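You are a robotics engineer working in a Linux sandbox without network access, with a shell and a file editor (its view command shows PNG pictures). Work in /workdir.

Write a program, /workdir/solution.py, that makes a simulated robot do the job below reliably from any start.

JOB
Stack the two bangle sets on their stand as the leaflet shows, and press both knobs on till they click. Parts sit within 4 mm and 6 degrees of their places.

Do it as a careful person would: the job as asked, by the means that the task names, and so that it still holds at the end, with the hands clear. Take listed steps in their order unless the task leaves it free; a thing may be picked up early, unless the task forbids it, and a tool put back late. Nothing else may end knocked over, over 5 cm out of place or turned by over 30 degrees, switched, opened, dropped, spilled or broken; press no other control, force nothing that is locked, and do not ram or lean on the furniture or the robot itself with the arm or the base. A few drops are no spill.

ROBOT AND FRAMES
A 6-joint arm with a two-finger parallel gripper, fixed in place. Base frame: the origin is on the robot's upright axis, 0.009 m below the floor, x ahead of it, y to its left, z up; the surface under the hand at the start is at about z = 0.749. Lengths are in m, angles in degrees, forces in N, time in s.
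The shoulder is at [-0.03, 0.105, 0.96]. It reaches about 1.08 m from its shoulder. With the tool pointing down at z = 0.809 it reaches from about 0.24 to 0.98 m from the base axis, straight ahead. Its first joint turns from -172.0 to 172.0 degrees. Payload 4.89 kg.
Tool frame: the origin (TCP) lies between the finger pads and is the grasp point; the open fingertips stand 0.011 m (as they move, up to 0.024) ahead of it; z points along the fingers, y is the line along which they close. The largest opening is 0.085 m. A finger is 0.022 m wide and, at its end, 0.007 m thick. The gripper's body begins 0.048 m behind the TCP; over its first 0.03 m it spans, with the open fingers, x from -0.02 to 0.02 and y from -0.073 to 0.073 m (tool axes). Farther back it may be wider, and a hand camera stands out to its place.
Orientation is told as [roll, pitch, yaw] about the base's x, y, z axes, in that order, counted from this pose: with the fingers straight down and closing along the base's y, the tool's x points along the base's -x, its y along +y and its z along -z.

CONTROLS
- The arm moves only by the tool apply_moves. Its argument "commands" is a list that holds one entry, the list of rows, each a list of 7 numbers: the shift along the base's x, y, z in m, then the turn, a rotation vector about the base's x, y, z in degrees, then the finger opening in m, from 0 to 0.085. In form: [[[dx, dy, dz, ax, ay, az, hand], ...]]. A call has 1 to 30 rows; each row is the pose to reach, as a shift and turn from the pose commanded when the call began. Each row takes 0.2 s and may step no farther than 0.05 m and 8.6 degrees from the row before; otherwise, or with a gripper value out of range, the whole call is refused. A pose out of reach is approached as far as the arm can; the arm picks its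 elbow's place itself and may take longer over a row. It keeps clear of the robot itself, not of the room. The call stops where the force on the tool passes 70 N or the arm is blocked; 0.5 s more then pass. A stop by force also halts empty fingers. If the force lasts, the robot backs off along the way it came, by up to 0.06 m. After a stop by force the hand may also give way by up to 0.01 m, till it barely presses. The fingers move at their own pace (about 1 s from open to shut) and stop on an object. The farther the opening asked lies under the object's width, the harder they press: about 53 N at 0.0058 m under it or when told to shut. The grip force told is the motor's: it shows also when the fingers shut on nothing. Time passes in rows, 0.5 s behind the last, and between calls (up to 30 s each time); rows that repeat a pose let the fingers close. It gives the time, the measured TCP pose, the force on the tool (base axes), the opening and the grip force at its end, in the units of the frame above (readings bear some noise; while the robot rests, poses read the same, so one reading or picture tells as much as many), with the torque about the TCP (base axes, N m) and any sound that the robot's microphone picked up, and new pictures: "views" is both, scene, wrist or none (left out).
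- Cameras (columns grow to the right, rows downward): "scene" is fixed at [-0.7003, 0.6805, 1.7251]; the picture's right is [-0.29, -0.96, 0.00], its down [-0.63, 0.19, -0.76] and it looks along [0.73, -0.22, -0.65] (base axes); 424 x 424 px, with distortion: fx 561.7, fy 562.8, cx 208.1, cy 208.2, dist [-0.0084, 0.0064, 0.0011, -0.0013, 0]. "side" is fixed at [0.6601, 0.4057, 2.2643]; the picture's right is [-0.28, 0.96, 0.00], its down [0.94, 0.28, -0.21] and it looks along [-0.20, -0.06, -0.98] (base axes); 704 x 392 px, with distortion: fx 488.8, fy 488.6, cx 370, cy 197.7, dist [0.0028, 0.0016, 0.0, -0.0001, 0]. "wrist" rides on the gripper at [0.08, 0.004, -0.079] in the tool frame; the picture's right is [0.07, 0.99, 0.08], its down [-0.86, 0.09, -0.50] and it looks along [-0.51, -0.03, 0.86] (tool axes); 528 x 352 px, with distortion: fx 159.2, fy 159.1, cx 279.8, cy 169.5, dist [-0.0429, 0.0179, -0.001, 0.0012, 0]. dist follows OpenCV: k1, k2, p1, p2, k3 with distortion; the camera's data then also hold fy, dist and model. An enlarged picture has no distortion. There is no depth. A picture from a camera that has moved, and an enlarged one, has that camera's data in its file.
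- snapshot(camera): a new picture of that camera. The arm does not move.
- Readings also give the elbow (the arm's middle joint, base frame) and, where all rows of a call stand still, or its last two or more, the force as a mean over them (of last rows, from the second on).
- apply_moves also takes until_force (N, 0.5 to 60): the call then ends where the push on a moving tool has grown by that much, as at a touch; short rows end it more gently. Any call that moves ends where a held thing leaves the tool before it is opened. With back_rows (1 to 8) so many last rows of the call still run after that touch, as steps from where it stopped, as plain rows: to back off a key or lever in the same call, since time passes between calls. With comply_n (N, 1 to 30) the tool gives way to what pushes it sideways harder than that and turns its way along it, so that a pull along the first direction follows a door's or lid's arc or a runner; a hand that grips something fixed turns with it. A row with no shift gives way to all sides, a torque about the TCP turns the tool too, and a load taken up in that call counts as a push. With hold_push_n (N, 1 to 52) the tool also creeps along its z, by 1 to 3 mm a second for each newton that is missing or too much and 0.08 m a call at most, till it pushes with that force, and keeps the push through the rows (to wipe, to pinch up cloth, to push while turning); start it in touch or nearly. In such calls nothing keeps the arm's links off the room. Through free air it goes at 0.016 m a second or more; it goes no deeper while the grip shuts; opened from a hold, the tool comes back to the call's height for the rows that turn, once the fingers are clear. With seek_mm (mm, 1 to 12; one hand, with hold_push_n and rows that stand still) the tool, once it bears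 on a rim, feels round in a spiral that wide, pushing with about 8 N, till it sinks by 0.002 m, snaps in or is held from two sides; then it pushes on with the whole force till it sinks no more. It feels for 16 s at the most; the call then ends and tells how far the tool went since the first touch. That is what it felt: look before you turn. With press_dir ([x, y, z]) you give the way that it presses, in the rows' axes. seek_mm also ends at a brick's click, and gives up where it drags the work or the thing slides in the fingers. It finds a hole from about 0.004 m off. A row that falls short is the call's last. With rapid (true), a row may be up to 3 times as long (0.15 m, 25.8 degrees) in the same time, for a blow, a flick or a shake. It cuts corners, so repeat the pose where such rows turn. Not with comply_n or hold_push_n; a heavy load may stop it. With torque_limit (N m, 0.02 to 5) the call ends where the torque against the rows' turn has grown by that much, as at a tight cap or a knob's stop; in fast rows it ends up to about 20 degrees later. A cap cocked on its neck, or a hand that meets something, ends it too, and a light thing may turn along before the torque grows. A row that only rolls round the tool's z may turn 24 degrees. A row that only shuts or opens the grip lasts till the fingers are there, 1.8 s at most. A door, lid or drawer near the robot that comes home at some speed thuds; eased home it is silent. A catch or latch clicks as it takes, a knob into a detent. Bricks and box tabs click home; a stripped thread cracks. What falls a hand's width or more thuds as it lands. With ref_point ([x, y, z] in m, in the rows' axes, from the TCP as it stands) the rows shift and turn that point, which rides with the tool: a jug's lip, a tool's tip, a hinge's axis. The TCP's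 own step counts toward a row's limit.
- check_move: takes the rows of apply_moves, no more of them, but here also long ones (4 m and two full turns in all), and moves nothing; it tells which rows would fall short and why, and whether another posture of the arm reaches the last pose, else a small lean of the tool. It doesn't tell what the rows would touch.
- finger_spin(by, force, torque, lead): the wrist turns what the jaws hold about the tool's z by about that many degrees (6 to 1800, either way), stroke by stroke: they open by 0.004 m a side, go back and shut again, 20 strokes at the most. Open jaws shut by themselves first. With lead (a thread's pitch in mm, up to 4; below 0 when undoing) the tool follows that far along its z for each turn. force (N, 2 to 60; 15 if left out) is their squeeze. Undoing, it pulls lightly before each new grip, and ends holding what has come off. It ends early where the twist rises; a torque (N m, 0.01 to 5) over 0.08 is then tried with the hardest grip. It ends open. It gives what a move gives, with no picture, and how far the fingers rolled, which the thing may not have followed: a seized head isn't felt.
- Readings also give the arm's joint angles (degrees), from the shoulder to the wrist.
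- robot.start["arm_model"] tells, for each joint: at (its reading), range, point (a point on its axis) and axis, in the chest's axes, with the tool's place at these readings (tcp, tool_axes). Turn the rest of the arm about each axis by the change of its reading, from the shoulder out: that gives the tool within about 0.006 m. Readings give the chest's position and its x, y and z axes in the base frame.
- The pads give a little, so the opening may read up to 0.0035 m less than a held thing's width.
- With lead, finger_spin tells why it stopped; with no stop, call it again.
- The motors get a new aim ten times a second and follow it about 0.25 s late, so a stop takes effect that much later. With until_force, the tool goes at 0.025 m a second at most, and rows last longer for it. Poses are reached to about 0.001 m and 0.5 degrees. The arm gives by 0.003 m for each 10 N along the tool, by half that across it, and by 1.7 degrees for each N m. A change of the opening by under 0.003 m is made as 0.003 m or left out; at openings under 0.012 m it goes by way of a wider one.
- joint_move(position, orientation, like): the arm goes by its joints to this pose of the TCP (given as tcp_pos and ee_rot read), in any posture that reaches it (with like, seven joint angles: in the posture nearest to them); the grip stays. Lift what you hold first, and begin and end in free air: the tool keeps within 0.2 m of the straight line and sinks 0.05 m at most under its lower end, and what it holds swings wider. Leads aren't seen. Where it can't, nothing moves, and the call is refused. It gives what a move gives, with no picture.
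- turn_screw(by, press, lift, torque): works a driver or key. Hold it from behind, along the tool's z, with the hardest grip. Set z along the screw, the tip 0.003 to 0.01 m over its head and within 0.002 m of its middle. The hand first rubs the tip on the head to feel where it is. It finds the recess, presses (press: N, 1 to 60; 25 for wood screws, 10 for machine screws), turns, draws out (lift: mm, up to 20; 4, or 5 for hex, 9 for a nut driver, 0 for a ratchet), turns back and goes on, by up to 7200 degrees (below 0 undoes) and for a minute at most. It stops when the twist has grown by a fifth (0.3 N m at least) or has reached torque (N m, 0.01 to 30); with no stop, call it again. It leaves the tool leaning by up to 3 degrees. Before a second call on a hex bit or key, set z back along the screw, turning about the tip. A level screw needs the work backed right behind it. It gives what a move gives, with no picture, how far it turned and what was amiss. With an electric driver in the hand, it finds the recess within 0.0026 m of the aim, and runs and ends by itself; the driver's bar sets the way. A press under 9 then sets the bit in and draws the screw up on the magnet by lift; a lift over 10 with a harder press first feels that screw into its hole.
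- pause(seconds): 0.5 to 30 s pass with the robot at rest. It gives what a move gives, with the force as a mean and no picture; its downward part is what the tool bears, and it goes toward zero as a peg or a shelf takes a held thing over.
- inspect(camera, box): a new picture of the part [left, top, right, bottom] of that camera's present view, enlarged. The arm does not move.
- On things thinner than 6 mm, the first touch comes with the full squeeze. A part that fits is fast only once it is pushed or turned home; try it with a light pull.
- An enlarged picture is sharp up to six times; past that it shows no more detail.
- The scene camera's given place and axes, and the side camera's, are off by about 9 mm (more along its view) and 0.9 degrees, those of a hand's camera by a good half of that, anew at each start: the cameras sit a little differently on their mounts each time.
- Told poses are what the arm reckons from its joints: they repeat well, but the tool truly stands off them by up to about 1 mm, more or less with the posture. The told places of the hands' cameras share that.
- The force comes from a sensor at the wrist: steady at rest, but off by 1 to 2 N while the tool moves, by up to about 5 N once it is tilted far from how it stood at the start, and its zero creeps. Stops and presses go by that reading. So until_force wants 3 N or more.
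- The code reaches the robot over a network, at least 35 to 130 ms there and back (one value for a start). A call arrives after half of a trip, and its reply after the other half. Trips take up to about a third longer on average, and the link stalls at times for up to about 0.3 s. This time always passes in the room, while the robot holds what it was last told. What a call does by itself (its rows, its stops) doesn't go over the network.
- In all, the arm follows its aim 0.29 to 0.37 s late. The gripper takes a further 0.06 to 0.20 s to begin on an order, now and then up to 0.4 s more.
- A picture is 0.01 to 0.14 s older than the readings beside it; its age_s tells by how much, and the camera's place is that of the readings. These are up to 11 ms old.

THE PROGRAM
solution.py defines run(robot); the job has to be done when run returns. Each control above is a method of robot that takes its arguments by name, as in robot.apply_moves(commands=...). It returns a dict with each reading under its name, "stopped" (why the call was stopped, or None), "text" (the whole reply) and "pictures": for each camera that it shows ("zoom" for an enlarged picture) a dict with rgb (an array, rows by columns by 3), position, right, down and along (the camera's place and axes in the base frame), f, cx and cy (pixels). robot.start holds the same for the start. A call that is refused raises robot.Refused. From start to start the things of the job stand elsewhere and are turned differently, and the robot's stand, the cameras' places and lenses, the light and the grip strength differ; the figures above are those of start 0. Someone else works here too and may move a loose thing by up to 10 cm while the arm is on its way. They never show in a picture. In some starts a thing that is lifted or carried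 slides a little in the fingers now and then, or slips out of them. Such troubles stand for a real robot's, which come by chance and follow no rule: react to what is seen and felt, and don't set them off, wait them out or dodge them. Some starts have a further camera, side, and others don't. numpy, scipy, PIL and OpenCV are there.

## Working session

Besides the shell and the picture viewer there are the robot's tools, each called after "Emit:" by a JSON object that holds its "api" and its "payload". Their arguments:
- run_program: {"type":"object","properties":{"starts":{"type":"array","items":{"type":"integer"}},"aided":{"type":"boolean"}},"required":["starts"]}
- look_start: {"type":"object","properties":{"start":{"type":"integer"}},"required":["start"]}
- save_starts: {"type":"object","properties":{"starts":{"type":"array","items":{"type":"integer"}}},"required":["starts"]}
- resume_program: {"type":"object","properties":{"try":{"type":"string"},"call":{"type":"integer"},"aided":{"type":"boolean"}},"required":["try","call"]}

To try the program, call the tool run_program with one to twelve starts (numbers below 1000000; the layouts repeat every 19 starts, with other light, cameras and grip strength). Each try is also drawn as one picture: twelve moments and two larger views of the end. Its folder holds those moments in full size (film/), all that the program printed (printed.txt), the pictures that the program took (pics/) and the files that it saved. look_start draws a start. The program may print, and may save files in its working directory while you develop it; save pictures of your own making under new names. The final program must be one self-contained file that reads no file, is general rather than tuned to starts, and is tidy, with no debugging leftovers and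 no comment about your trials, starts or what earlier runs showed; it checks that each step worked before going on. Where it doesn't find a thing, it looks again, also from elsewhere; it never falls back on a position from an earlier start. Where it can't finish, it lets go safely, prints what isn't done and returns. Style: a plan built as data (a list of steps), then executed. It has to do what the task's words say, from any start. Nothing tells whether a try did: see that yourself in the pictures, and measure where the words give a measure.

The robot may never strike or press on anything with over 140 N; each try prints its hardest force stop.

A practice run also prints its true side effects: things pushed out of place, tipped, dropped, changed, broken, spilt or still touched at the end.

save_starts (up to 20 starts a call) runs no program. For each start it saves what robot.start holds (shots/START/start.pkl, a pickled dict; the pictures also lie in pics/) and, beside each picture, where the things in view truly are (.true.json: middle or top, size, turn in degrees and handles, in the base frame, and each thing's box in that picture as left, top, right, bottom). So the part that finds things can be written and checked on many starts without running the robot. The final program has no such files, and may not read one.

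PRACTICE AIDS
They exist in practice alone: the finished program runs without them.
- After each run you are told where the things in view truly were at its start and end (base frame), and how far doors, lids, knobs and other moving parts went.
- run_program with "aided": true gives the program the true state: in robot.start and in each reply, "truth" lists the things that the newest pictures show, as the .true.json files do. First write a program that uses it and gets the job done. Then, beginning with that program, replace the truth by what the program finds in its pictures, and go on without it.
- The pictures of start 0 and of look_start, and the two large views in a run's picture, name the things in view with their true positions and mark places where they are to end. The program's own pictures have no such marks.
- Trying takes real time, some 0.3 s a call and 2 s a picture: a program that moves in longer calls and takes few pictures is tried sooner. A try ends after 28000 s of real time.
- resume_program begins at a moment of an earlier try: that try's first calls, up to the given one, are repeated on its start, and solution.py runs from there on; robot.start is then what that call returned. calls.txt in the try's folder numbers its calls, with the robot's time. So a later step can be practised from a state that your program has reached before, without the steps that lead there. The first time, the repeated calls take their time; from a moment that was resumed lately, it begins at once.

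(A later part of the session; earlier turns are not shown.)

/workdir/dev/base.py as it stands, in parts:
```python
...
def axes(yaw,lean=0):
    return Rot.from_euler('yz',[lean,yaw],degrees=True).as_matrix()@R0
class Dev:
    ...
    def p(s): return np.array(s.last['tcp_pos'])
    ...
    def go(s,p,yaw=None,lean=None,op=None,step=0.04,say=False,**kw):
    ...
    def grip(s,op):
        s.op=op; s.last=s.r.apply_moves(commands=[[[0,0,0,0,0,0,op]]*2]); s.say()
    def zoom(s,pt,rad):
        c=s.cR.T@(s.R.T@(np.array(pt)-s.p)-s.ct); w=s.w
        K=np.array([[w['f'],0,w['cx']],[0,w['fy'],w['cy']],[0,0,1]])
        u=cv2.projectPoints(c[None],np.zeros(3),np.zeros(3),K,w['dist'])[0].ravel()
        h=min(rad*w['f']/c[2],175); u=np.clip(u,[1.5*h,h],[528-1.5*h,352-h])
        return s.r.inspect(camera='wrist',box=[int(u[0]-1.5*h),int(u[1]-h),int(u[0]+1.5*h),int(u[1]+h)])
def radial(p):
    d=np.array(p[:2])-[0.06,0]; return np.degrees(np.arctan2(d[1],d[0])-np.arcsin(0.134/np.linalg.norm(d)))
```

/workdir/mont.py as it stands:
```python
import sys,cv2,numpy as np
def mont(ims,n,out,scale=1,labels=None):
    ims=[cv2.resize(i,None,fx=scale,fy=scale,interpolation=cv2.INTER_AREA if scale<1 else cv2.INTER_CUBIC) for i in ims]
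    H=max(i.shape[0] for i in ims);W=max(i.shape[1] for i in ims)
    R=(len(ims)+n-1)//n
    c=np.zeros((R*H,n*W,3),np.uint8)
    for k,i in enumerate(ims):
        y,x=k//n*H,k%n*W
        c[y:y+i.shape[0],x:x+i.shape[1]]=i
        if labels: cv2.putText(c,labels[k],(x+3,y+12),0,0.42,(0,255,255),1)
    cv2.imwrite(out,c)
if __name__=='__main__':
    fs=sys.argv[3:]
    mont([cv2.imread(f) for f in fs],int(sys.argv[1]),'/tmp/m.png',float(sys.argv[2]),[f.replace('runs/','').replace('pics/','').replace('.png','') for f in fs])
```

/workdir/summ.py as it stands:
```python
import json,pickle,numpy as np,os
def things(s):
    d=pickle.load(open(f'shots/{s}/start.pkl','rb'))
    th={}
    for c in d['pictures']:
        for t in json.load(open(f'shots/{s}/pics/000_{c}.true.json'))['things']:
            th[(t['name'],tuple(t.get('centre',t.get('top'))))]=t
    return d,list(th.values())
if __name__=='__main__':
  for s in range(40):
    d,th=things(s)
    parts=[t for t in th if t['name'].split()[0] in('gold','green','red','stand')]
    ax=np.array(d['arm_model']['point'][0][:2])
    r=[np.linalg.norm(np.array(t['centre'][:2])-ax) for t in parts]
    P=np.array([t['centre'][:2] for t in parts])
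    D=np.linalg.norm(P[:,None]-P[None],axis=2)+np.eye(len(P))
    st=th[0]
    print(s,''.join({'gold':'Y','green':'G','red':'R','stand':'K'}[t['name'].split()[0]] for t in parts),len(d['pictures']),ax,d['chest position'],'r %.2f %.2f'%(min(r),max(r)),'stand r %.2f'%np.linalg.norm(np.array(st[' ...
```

View /tmp/m.png

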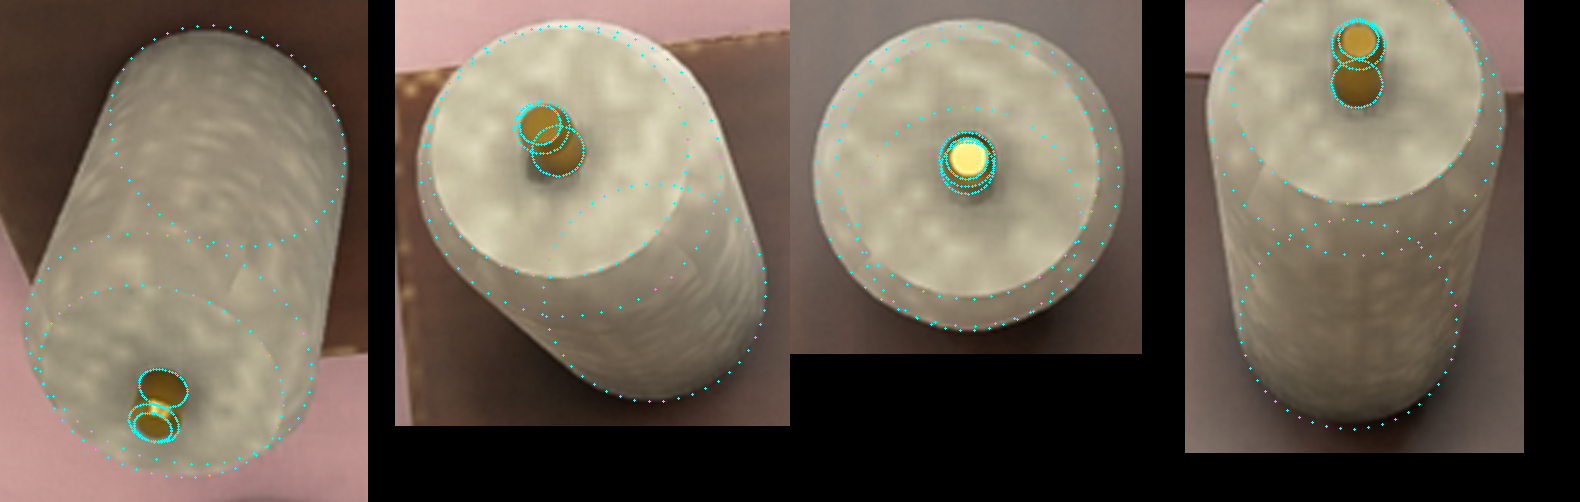

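```bash
cd /workdir; cat > dev/e2.py <<'E'
def tip(w): return 0.011+np.sqrt(0.0575**2-(w/2-0.0055)**2)-0.044
def run(robot):
    d=Dev(robot); T=robot.start['truth']; st=T[0]; z0,z1=st['foot_top_z']; sc=st['size'][0]/0.22
    a=np.radians(st['yaw']); post=[np.array(st['centre'][:2])+k*0.055*sc*np.array([np.cos(a),np.sin(a)]) for k in(-1,1)]
    ys=st['yaw']+90; ys+=180*round((radial(st['centre'])-ys)/180)
    lev=[0.02*sc]*2
    for i,k in [(1,0),(3,0),(5,0),(7,0),(9,0),(11,0),(12,1)]:
        t=T[i]; c=np.array(t['centre']); knob='knob' in t['name']; w=0.024*sc if knob else t['size'][0]
        print('----',t)
        g=tip(w)+(0.013 if knob else 0.004)
        d.go(np.r_[c[:2],z0+0.18],radial(c)); d.go(np.r_[c[:2],z0+0.09],op=min(0.085,w+0.022)); d.zoom(c,0.06)
        d.go(np.r_[c[:2],z0+g+0.025]); d.go(np.r_[c[:2],z0+g],until_force=6,say=True); d.grip(0)
        d.go(np.r_[c[:2],z0+0.18],say=True); d.zoom(d.p-[0,0,g],0.04)
        d.go(np.r_[post[k],z0+0.18],ys); d.go(np.r_[post[k],z1+g+0.008],say=True); d.zoom(d.p-[0,0,g+0.005],0.05)
        if not knob:
            d.go(np.r_[post[k],z0+lev[k]+g-0.004],until_force=6,say=True); print('gap',d.p[2]-g-z0-lev[k],'tcp under pin top',z1-d.p[2]); lev[k]+=t['size'][2]
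            d.zoom(d.p-[0,0,g],0.05)
        else:
            for f in(4,10,10,15,15):
                d.go(np.r_[post[k],z1+g-0.035],until_force=f,step=0.002,say=True); print('under pin top',z1-(d.p[2]-g)); print(d.last['text'][-400:] if f==4 else '')
            d.zoom(d.p-[0,0,g],0.05)
        d.grip(w+0.014); d.go(np.r_[post[k],z0+0.18],say=True); r=d.zoom(np.r_[post[k],z0+0.07],0.07)
        print([(t['name'],t['centre'],t['tilt'],t['foot_top_z']) for t in r['truth'] if np.linalg.norm(np.array(t['centre'][:2])-post[k])<0.07])
E
cat dev/base.py dev/e2.py > solution.py
```

```text
(no output)
```

Emit:
{"api": "run_program", "payload": {"starts": [11], "aided": true}}

```text
start 11: the program ran to its end; ended at 167 s after 120 calls; force stops 0; side effects: none; picture: runs/006_start11/film.png
truly, at the start (base frame, m): bangle stand middle [0.386, 0.463, 0.8], turned -140.0 degrees; gold bangle middle [0.402, 0.714, 0.753], turned 38.0 degrees; gold bangle middle [0.647, 0.262, 0.753], turned 14.0 degrees; green bangle middle [0.835, 0.285, 0.751], turned -168.0 degrees; green bangle middle [0.388, 0.312, 0.751], turned 37.0 degrees; red bangle middle [0.357, 0.634, 0.751], turned -139.0 degrees; red bangle middle [0.132, 0.515, 0.751], turned 20.0 degrees; green bangle middle [0.064, 0.693, 0.751], turned 24.0 degrees; green bangle middle [0.611, 0.622, 0.751], turned -84.0 degrees; gold bangle middle [0.24, 0.762, 0.753], turned 31.0 degrees; gold bangle middle [0.56, 0.419, 0.753], turned 134.0 degrees; stand knob middle [0.207, 0.536, 0.762], turned 129.0 degrees; stand knob middle [0.603, 0.33, 0.762], turned 118.0 degrees
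truly, at the end (base frame, m): bangle stand middle [0.385, 0.464, 0.8], turned -140.0 degrees; gold bangle middle [0.426, 0.499, 0.777], turned 113.0 degrees; gold bangle middle [0.647, 0.262, 0.753], turned 14.0 degrees; green bangle middle [0.426, 0.5, 0.791], turned -49.0 degrees; green bangle middle [0.388, 0.312, 0.751], turned 37.0 degrees; red bangle middle [0.427, 0.5, 0.804], turned -62.0 degrees; red bangle middle [0.132, 0.515, 0.751], turned 20.0 degrees; green bangle middle [0.427, 0.5, 0.817], turned 76.0 degrees; green bangle middle [0.611, 0.622, 0.751], turned -84.0 degrees; gold bangle middle [0.426, 0.5, 0.832], turned 94.0 degrees; gold bangle middle [0.56, 0.419, 0.753], turned 134.0 degrees; stand knob middle [0.427, 0.499, 0.863], turned -162.0 degrees; stand knob middle [0.342, 0.428, 0.863], turned -131.0 degrees; purple bangle middle [0.378, 0.813, 0.751], turned 121.0 degrees; blue bangle middle [0.742, 0.47, 0.751], turned 145.0 degrees
mmanded pose now lies on the row's line, as far along as the tool got"}
under pin top 0.008718910330602236

goal [  0.3435   0.4273   0.8581 130.2     -0.1   ] {'stopped': "stopped in row 4: the force on the tool changed by as much as was asked; the commanded pose now lies on the row's line, as far along as the tool got", 't': 160.4, 'tcp_pos': [0.3435, 0.4272, 0.8844], 'ee_rot': [0.0, -0.1, 130.2], 'wrist_force': [0.3, -0.7, 1.9], 'moment': [0.08, 0.07, -0.01], 'opening': 0.0248, 'grasp_force': 73.5, 'stopped in row 4': "the force on the tool changed by as much as was asked; the commanded pose now lies on the row's line, as far along as the tool got"}
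under pin top 0.008718910330602236

goal [  0.3435   0.4273   0.8581 130.2     -0.1   ] {'stopped': "stopped in row 5: the force on the tool changed by as much as was asked; the commanded pose now lies on the row's line, as far along as the tool got", 't': 162.1, 'tcp_pos': [0.3436, 0.4271, 0.8832], 'ee_rot': [0.1, -0.1, 130.2], 'wrist_force': [1.1, -2.2, 0.1], 'moment': [0.05, 0.14, 0.0], 'opening': 0.0248, 'grasp_force': 73.8, 'heard': 'snap', 'stopped in row 5': "the force on the tool changed by as much as was asked; the commanded pose now lies on the row's line, as far along as the tool got"}
under pin top 0.009918910330602215

goal [  0.3435   0.4273   0.8581 130.2     -0.1   ] {'stopped': "stopped in row 5: the force on the tool changed by as much as was asked; the commanded pose now lies on the row's line, as far along as the tool got", 't': 163.7, 'tcp_pos': [0.3436, 0.4271, 0.8832], 'ee_rot': [0.1, -0.1, 130.2], 'wrist_force': [0.7, -2.3, 2.0], 'moment': [0.05, 0.18, -0.01], 'opening': 0.0248, 'grasp_force': 73.9, 'stopped in row 5': "the force on the tool changed by as much as was asked; the commanded pose now lies on the row's line, as far along as the tool got"}
under pin top 0.009918910330602215

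goal None {'stopped': None, 't': 165.1, 'tcp_pos': [0.3436, 0.4282, 0.8833], 'ee_rot': [0.1, 0.0, 130.2], 'wrist_force': [0.2, -1.6, 0.5], 'mean force': [0.59, -2.1, 0.67], 'moment': [0.23, 0.02, 0.0], 'opening': 0.0389, 'grasp_force': 0.0}
goal [  0.3435   0.4273   0.925  130.2     -0.1   ] {'stopped': None, 't': 166.4, 'tcp_pos': [0.3427, 0.4281, 0.9247], 'ee_rot': [-0.6, -0.2, 130.2], 'wrist_force': [0.3, -1.4, 0.6], 'moment': [0.22, 0.04, 0.01], 'opening': 0.0389, 'grasp_force': 0.0}
[('bangle stand', [0.385, 0.464, 0.8], 0, [0.745, 0.856]), ('stand knob', [0.342, 0.428, 0.863], 0, [0.846, 0.881])]
```

```bash
cd /workdir; python3 - <<'E'
import re,ast
for l in open('runs/006_start11/printed.txt'):
    if l.startswith('goal'):
        g,d=l.split('{',1); d=ast.literal_eval('{'+d)
        print(g[5:36],d['tcp_pos'],d['ee_rot'][:2],d['wrist_force'],d['opening'],d['grasp_force'],d.get('heard',''),(d['stopped'] or '')[:30])
    elif l.startswith('----'): print(l[:60])
    elif l.startswith('[('): print(l[-110:].strip())
    elif l.startswith(('gap','under')): print(l.strip())
E
python3 mont.py 5 0.66 runs/006_start11/pics/*_zoom.png
```

```text
---- {'name': 'gold bangle', 'centre': [0.402, 0.714, 0.753]
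[ 0.402   0.714   0.7683 54.661 [0.4021, 0.714, 0.768] [0.0, 0.0] [-0.2, -1.0, -0.1] 0.081 0.1  
None  [0.4021, 0.714, 0.7685] [0.0, 0.0] [-0.3, -1.2, 0.4] 0.0592 71.1  
[ 0.402   0.714   0.925  54.661 [0.402, 0.7137, 0.9249] [0.0, 0.0] [-0.1, -0.8, -0.3] 0.0592 71.2  
[  0.4285   0.4987   0.8873 130 [0.4287, 0.4986, 0.8873] [-0.2, -0.1] [0.2, -1.0, -0.2] 0.0592 70.5  
[  0.4285   0.4987   0.7844 130 [0.4287, 0.4989, 0.8076] [-0.2, -0.1] [-0.7, -1.5, 0.8] 0.0592 71.1  stopped in row 3: the force on
gap 0.01916638759061485 tcp under pin top 0.0484
None  [0.4287, 0.4989, 0.8076] [-0.2, -0.1] [-0.4, -1.2, 0.1] 0.0736 0.1  
[  0.4285   0.4987   0.925  130 [0.4283, 0.4985, 0.9253] [0.1, -0.3] [0.1, -0.8, -0.2] 0.0736 0.1  
e stand', [0.386, 0.463, 0.8], 0, [0.745, 0.856]), ('gold bangle', [0.428, 0.498, 0.777], 0, [0.769, 0.785])]
---- {'name': 'green bangle', 'centre': [0.835, 0.285, 0.751
[ 0.835   0.285   0.7683 10.851 [0.8344, 0.2846, 0.7686] [-0.1, -0.2] [-0.4, -1.0, -0.2] 0.0818 0.0  
None  [0.835, 0.2852, 0.7685] [-0.1, -0.2] [-0.3, -0.8, 0.4] 0.0592 70.5  
[ 0.835   0.285   0.925  10.851 [0.8346, 0.2852, 0.9247] [-0.1, -0.2] [0.2, -1.3, 0.1] 0.0592 70.1  
[  0.4285   0.4987   0.8873 130 [0.4286, 0.4983, 0.8864] [0.1, 0.1] [0.2, -0.4, 0.1] 0.0592 70.0  
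[  0.4285   0.4987   0.8004 130 [0.4288, 0.4988, 0.8087] [0.1, 0.0] [-0.4, -1.3, 1.6] 0.0592 70.5  stopped in row 3: the force on
gap 0.004266387590614838 tcp under pin top 0.04730000000000001
None  [0.4288, 0.4988, 0.8088] [0.1, 0.0] [-0.6, -1.4, 0.7] 0.0729 0.0  
[  0.4285   0.4987   0.925  129 [0.4281, 0.4984, 0.9251] [0.0, 0.0] [-0.6, -1.0, 0.1] 0.0729 0.0  
ngle', [0.428, 0.498, 0.777], 0, [0.769, 0.785]), ('green bangle', [0.428, 0.499, 0.792], 0, [0.785, 0.798])]
---- {'name': 'red bangle', 'centre': [0.357, 0.634, 0.751],
[ 0.357   0.634   0.7683 53.864 [0.3561, 0.6333, 0.7685] [0.0, 0.1] [-0.3, -1.1, 0.9] 0.0807 0.0  
None  [0.3561, 0.6333, 0.7688] [0.0, 0.1] [-0.3, -0.8, 1.1] 0.0585 69.4  
[ 0.357   0.634   0.925  53.864 [0.356, 0.6331, 0.9251] [0.0, -0.1] [0.0, -0.9, 0.0] 0.0585 69.9  
[  0.4285   0.4987   0.8873 130 [0.4282, 0.4985, 0.8871] [0.0, -0.1] [-0.2, -1.5, 0.9] 0.0585 70.5  
[  0.4285   0.4987   0.8134 130 [0.4285, 0.4982, 0.822] [-0.1, 0.0] [-0.6, -0.9, 1.1] 0.0585 69.9  stopped in row 2: the force on
gap 0.004566387590614819 tcp under pin top 0.03400000000000003
None  [0.4286, 0.4981, 0.822] [-0.1, 0.0] [-0.8, -1.0, 0.1] 0.0733 0.0  
[  0.4285   0.4987   0.925  130 [0.4278, 0.4983, 0.9247] [-0.1, 0.0] [0.2, -1.5, 0.2] 0.0733 0.0  
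n bangle', [0.427, 0.5, 0.792], 0, [0.785, 0.798]), ('red bangle', [0.427, 0.499, 0.805], 0, [0.798, 0.811])]
---- {'name': 'green bangle', 'centre': [0.064, 0.693, 0.751
[ 0.064   0.693   0.7683 78.520 [0.0631, 0.693, 0.7684] [0.0, -0.4] [-0.2, -0.7, 0.9] 0.081 0.0  
None  [0.0632, 0.6932, 0.7689] [0.3, -0.3] [-0.4, -1.4, 3.2] 0.0588 69.7  
[ 0.064   0.693   0.925  78.520 [0.0631, 0.6925, 0.9249] [0.4, -0.2] [-0.1, -1.2, -0.2] 0.0588 69.1  
[  0.4285   0.4987   0.8873 130 [0.428, 0.4983, 0.887] [0.4, -0.1] [0.1, -1.2, 0.6] 0.0588 69.5  
[  0.4285   0.4987   0.8264 130 [0.4288, 0.4988, 0.8356] [0.3, -0.1] [0.5, -0.8, 1.0] 0.0585 69.6  stopped in row 2: the force on
gap 0.005166387590614878 tcp under pin top 0.020399999999999974
None  [0.4287, 0.4987, 0.8356] [0.3, -0.1] [0.0, -0.8, 0.1] 0.0733 0.1  
[  0.4285   0.4987   0.925  130 [0.4276, 0.4984, 0.9247] [-0.3, -0.3] [-0.5, -1.1, -0.1] 0.0733 0.0  
ngle', [0.427, 0.499, 0.805], 0, [0.798, 0.811]), ('green bangle', [0.427, 0.499, 0.818], 0, [0.811, 0.824])]
---- {'name': 'gold bangle', 'centre': [0.24, 0.762, 0.753],
[ 0.24    0.762   0.7683 66.854 [0.239, 0.7619, 0.7685] [0.1, 0.0] [-0.1, -1.0, 0.1] 0.081 0.1  
None  [0.239, 0.762, 0.7688] [0.1, -0.1] [-0.5, -0.6, 2.4] 0.0588 71.2  
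[ 0.24    0.762   0.925  66.854 [0.2392, 0.762, 0.9245] [0.1, 0.0] [0.4, -1.2, -0.4] 0.0588 71.2  
[  0.4285   0.4987   0.8873 130 [0.4273, 0.4983, 0.8871] [-0.2, -0.1] [-0.2, -1.0, 0.4] 0.0588 70.5  
[  0.4285   0.4987   0.8394 130 [0.4283, 0.4984, 0.8483] [-0.2, -0.1] [-0.2, -0.7, 1.5] 0.0588 71.2  stopped in row 2: the force on
gap 0.004866387590614918 tcp under pin top 0.007699999999999929
None  [0.4283, 0.4984, 0.8484] [-0.2, -0.1] [-0.3, -0.9, 0.7] 0.0733 0.1  
[  0.4285   0.4987   0.925  129 [0.4277, 0.499, 0.9249] [-0.2, -0.1] [-0.6, -0.9, -0.1] 0.0733 0.1  
bangle', [0.427, 0.499, 0.817], 0, [0.811, 0.824]), ('gold bangle', [0.427, 0.499, 0.832], 0, [0.824, 0.84])]
---- {'name': 'stand knob', 'centre': [0.207, 0.536, 0.762],
[ 0.207   0.536   0.7821 60.712 [0.2068, 0.5365, 0.7819] [0.0, -0.1] [0.1, -1.2, 0.5] 0.0462 0.0  
None  [0.2068, 0.5365, 0.7822] [0.0, -0.1] [0.1, -1.5, 1.3] 0.0248 73.6  
[ 0.207   0.536   0.925  60.712 [0.2064, 0.536, 0.9252] [0.0, -0.1] [0.0, -1.0, 0.0] 0.0248 73.3  
[  0.4285   0.4987   0.9011 130 [0.428, 0.4992, 0.9011] [-0.1, -0.2] [-0.1, -0.7, -0.2] 0.0248 73.8  
[  0.4285   0.4987   0.8581 130 [0.4288, 0.4984, 0.8907] [-0.1, -0.1] [0.9, -0.9, 0.5] 0.0248 73.7  stopped in row 8: the force on
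under pin top 0.002418910330602153
[  0.4285   0.4987   0.8581 130 [0.4287, 0.4982, 0.8904] [-0.3, 0.2] [-0.1, -1.3, 0.3] 0.0248 73.4  stopped in row 5: the force on
under pin top 0.002718910330602231
[  0.4285   0.4987   0.8581 130 [0.4283, 0.4986, 0.8901] [0.4, 0.1] [2.4, -0.3, -0.8] 0.0248 74.0  stopped in row 4: the force on
under pin top 0.003018910330602198
[  0.4285   0.4987   0.8581 130 [0.4286, 0.4986, 0.883] [0.0, -0.2] [0.4, -3.7, -0.4] 0.0248 73.6 snap stopped in row 8: the force on
under pin top 0.010118910330602193
[  0.4285   0.4987   0.8581 130 [0.4286, 0.4986, 0.883] [0.0, -0.2] [0.3, -1.7, 1.0] 0.0248 74.2  stopped in row 5: the force on
under pin top 0.010118910330602193
None  [0.4283, 0.4995, 0.8832] [0.0, -0.3] [0.2, -0.6, 0.6] 0.0381 0.1  
[  0.4285   0.4987   0.925  130 [0.4275, 0.4993, 0.9248] [-0.1, -0.3] [0.0, -1.1, 0.1] 0.0381 0.0  
bangle', [0.426, 0.499, 0.832], 0, [0.824, 0.84]), ('stand knob', [0.427, 0.499, 0.863], 0, [0.846, 0.881])]
---- {'name': 'stand knob', 'centre': [0.603, 0.33, 0.762], 
[ 0.603   0.33    0.7821 19.114 [0.6021, 0.3308, 0.7822] [0.3, 0.0] [0.3, -0.5, 0.3] 0.0459 0.0  
None  [0.6021, 0.3308, 0.7824] [0.3, -0.1] [0.4, -0.5, 0.6] 0.0248 73.9  
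[ 0.603   0.33    0.925  19.114 [0.6019, 0.3308, 0.9251] [0.3, 0.0] [-0.7, -0.9, 0.2] 0.0248 73.5  
[  0.3435   0.4273   0.9011 130 [0.3429, 0.4282, 0.9011] [0.2, -0.1] [-0.1, -1.3, 0.4] 0.0248 74.1  
[  0.3435   0.4273   0.8581 130 [0.3431, 0.4274, 0.8908] [0.2, 0.0] [-0.4, -1.0, 0.9] 0.0248 73.1  stopped in row 8: the force on
under pin top 0.002318910330602164
[  0.3435   0.4273   0.8581 130 [0.3435, 0.4273, 0.8844] [0.0, -0.1] [0.4, -1.0, 1.4] 0.0248 73.8  stopped in row 6: the force on
under pin top 0.008718910330602236
[  0.3435   0.4273   0.8581 130 [0.3435, 0.4272, 0.8844] [0.0, -0.1] [0.3, -0.7, 1.9] 0.0248 73.5  stopped in row 4: the force on
under pin top 0.008718910330602236
[  0.3435   0.4273   0.8581 130 [0.3436, 0.4271, 0.8832] [0.1, -0.1] [1.1, -2.2, 0.1] 0.0248 73.8 snap stopped in row 5: the force on
under pin top 0.009918910330602215
[  0.3435   0.4273   0.8581 130 [0.3436, 0.4271, 0.8832] [0.1, -0.1] [0.7, -2.3, 2.0] 0.0248 73.9  stopped in row 5: the force on
under pin top 0.009918910330602215
None  [0.3436, 0.4282, 0.8833] [0.1, 0.0] [0.2, -1.6, 0.5] 0.0389 0.0  
[  0.3435   0.4273   0.925  130 [0.3427, 0.4281, 0.9247] [-0.6, -0.2] [0.3, -1.4, 0.6] 0.0389 0.0  
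le stand', [0.385, 0.464, 0.8], 0, [0.745, 0.856]), ('stand knob', [0.342, 0.428, 0.863], 0, [0.846, 0.881])]
```

View /tmp/m.png

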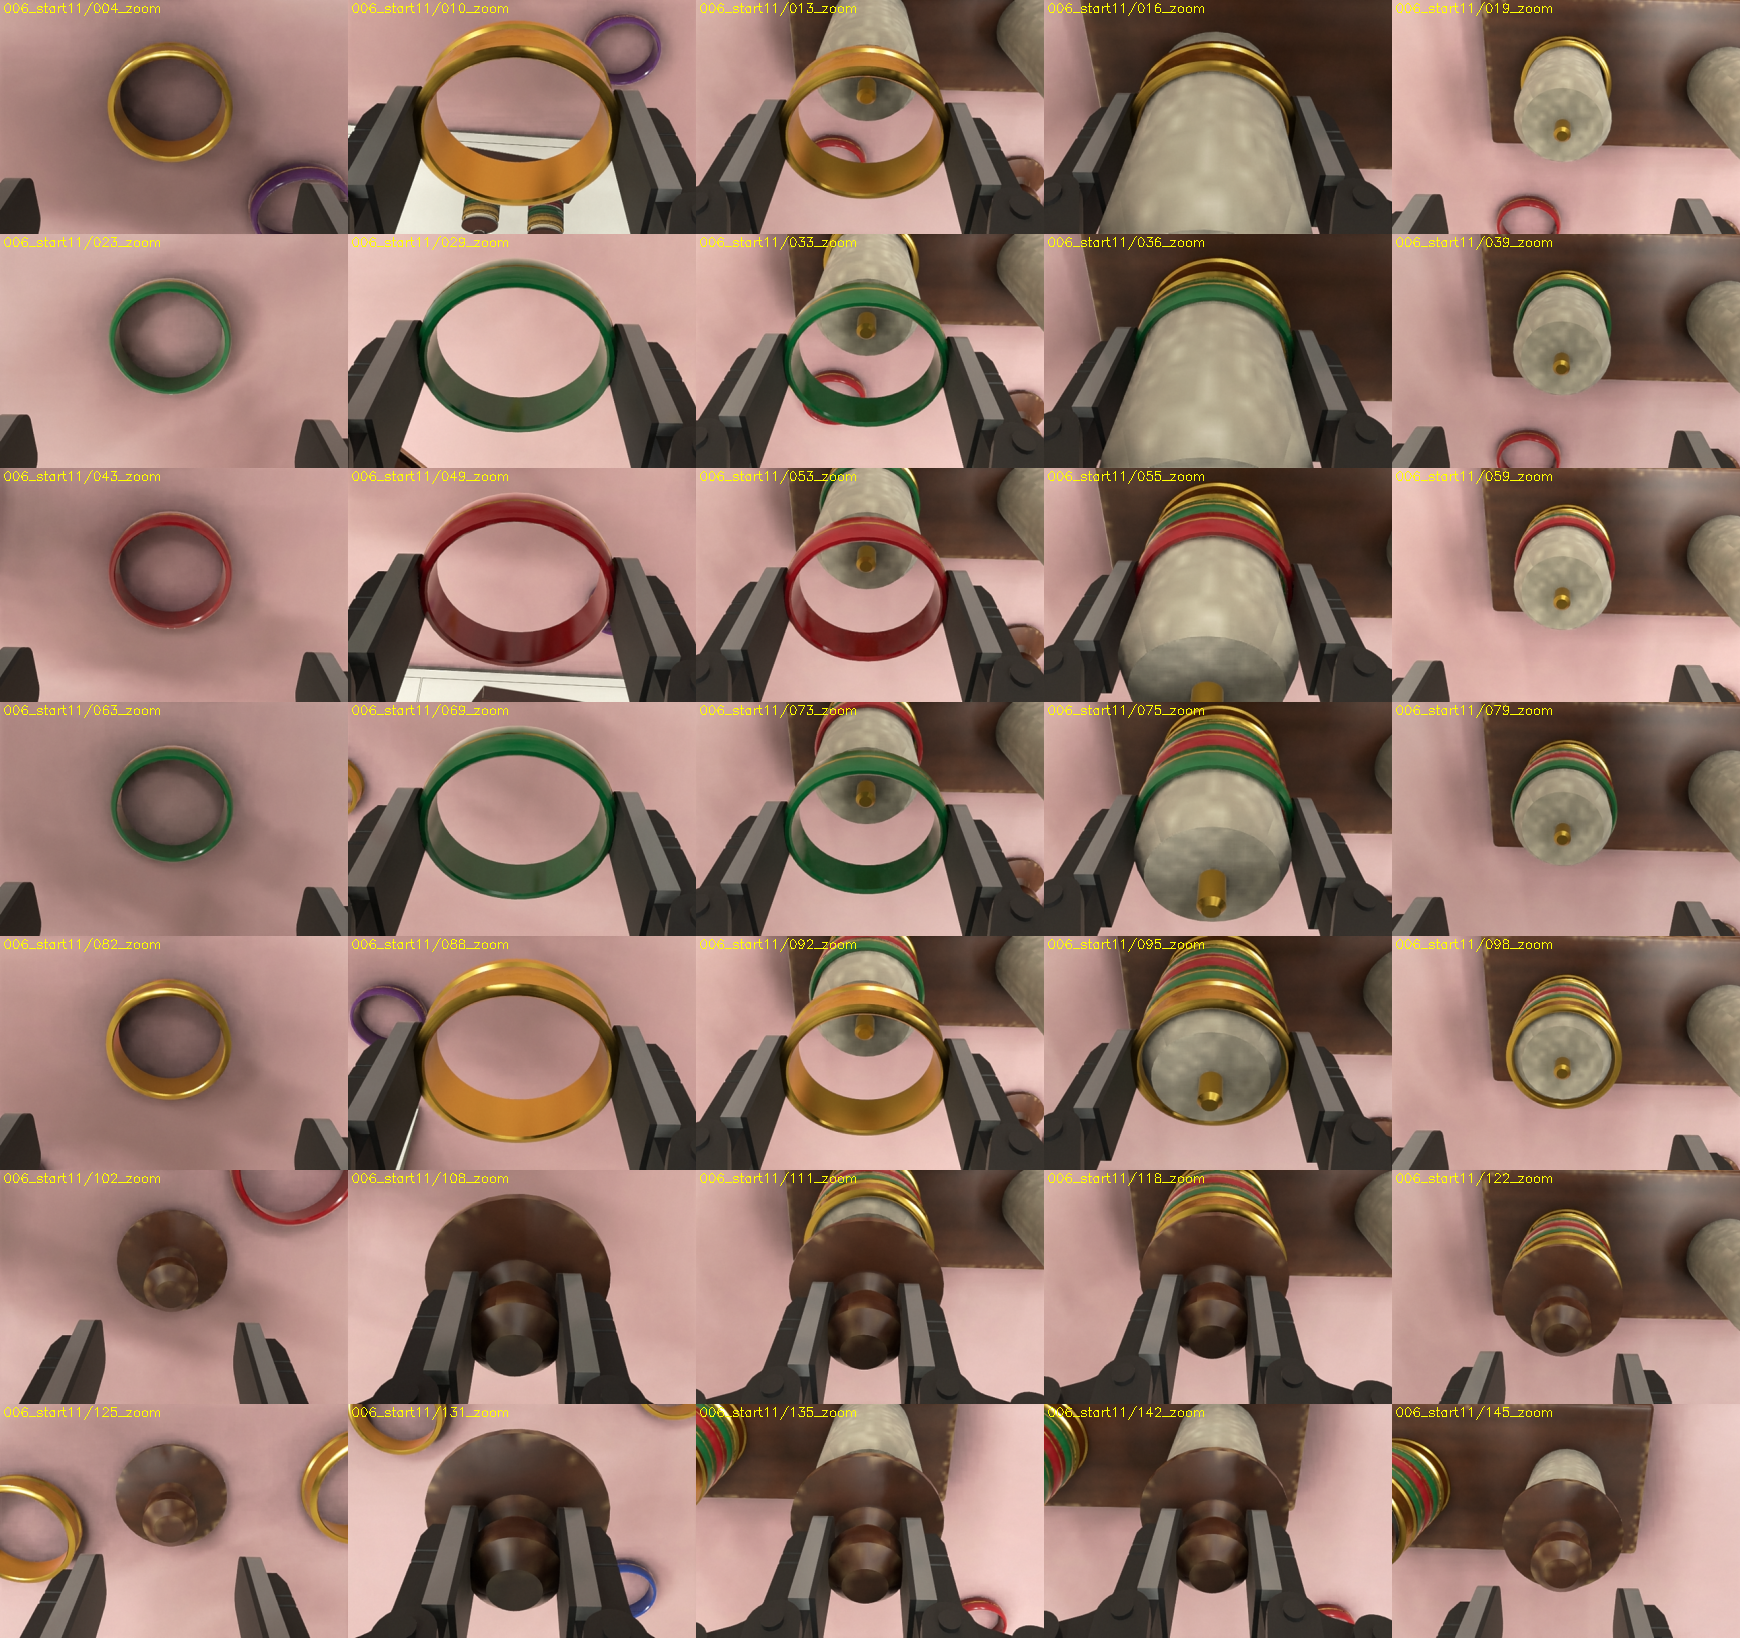

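```bash
cd /workdir; python3 - <<'E'
from summ import *
for s in range(40):
    d,th=things(s); p=d['pictures']['scene']; c=p['position']+p['along']*(0.745-p['position'][2])/p['along'][2]
    az=lambda q:np.degrees(np.arctan2(q[1],q[0]-0.06))
    A=[az(t['centre']) for t in th[:13]]
    print(s,'%.0f r%.2f | %.0f %.0f | hand %.0f'%(az(c),np.hypot(c[0]-.06,c[1]),min(A)-az(c),max(A)-az(c),az(d['tcp_pos'])-az(c)),end=';   ' if s%4<3 else '\n')
E
cat > dev/e3.py <<'E'
import pickle
def nbox(d,x0,y0,x1,y1):
    w=d.w; K=np.array([[w['f'],0,w['cx']],[0,w['fy'],w['cy']],[0,0,1]])
    u=cv2.projectPoints(np.array([[x0,y0,1.],[x1,y0,1],[0,y1,1]]),np.zeros(3),np.zeros(3),K,w['dist'])[0].reshape(3,2)
    return [int(max(u[0,0],0)),int(max(u[0,1],0)),int(min(u[1,0],528)),int(u[2,1])]
def run(robot):
    d=Dev(robot); T=robot.start['truth']; st=T[0]; z0,z1=st['foot_top_z']; sc=st['size'][0]/0.22
    out=[]
    def keep(tag,r): out.append(dict(tag=tag,pic=r['pictures']['zoom'],truth=r['truth'],last={k:v for k,v in d.last.items() if k not in('pictures','truth')}))
    p=robot.start['pictures']['scene']; c=p['position']+p['along']*(0.745-p['position'][2])/p['along'][2]
    az=lambda q:np.degrees(np.arctan2(q[1],q[0]-0.06))
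    a0=az(c); H=1.12
    d.go(np.r_[d.cp[:2],H])
    def polar(a,r,ln):
        a1=az(d.cp); n=int(abs(a-a1)/35)+1
        for i in range(n):
            b=np.radians(a1+(a-a1)*(i+1)/n); q=np.array([0.06+r*np.cos(b),r*np.sin(b),H]); d.go(q,np.degrees(b),ln)
    for a in (-60,-30,0,30,60):
        polar(a0+a,0.45,10); keep('survey',robot.inspect(camera='wrist',box=nbox(d,-0.95,-1.05,0.95,0.2)))
    for a in (62,37,12,-12,-37,-62):
        polar(a0+a,0.71,-5); keep('survey',robot.inspect(camera='wrist',box=nbox(d,-0.95,-1.05,0.95,0.2)))
    L=[t for o in out for t in o['truth'] if t['name']=='leaflet']
    polar(az(L[0]['centre']) if L else a0,0.5,-30); keep('leaflet',robot.inspect(camera='wrist',box=nbox(d,-0.7,-0.75,0.7,0.2)))
    c=np.array(st['centre']); polar(az(c),0.5,0)
    ys=st['yaw']+90; ys+=180*round((radial(c)-ys)/180); sg=1 if ys<radial(c) else -1
    for dy,ln,dist in [(0,0,0.36),(0,0,0.2),(0,-15,0.22),(0,20,0.2),(sg*70,0,0.24),(sg*140,0,0.2)]:
        R=axes(ys+dy,ln); ax=R@d.cR@np.array([0,-0.25,1]); ax/=np.linalg.norm(ax)
        p=np.r_[c[:2],z1]-dist*ax-R@d.ct
        d.go(p,ys+dy,ln); keep('cal',d.zoom(np.r_[c[:2],z1],0.09))
    pickle.dump(out,open('data.pkl','wb'))
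E
cat dev/base.py dev/e3.py > solution.py
```

```text
0 47 r0.48 | -54 39 | hand 8;   1 48 r0.50 | -46 27 | hand 9;   2 45 r0.55 | -35 51 | hand -41;   3 -19 r0.60 | -41 42 | hand -36
4 70 r0.54 | -54 32 | hand 29;   5 56 r0.69 | -33 37 | hand 15;   6 33 r0.61 | -29 37 | hand -10;   7 68 r0.53 | -45 35 | hand -24
8 24 r0.74 | -25 37 | hand -12;   9 75 r0.64 | -46 27 | hand 23;   10 46 r0.58 | -38 27 | hand 26;   11 47 r0.67 | -27 43 | hand -44
12 25 r0.43 | -33 51 | hand 16;   13 21 r0.63 | -19 38 | hand 12;   14 49 r0.49 | -42 37 | hand -36;   15 24 r0.59 | -28 53 | hand -17
16 42 r0.64 | -33 42 | hand 5;   17 45 r0.59 | -42 36 | hand 17;   18 37 r0.58 | -39 37 | hand -18;   19 44 r0.40 | -51 42 | hand -23
20 31 r0.59 | -29 44 | hand 20;   21 45 r0.56 | -34 51 | hand -30;   22 -24 r0.56 | -35 48 | hand 45;   23 66 r0.54 | -51 36 | hand -11
24 55 r0.65 | -32 38 | hand -28;   25 33 r0.59 | -29 37 | hand -42;   26 69 r0.53 | -46 35 | hand 6;   27 23 r0.73 | -24 38 | hand -23
28 71 r0.59 | -42 31 | hand -36;   29 50 r0.68 | -43 22 | hand -2;   30 51 r0.63 | -30 39 | hand -2;   31 25 r0.41 | -33 50 | hand -23
32 16 r0.62 | -15 42 | hand -24;   33 49 r0.52 | -41 38 | hand -26;   34 31 r0.58 | -36 45 | hand -25;   35 46 r0.62 | -38 37 | hand 8
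36 52 r0.61 | -49 28 | hand -11;   37 35 r0.56 | -37 39 | hand 2;   38 41 r0.46 | -48 46 | hand -42;   39 34 r0.62 | -32 42 | hand -37
```

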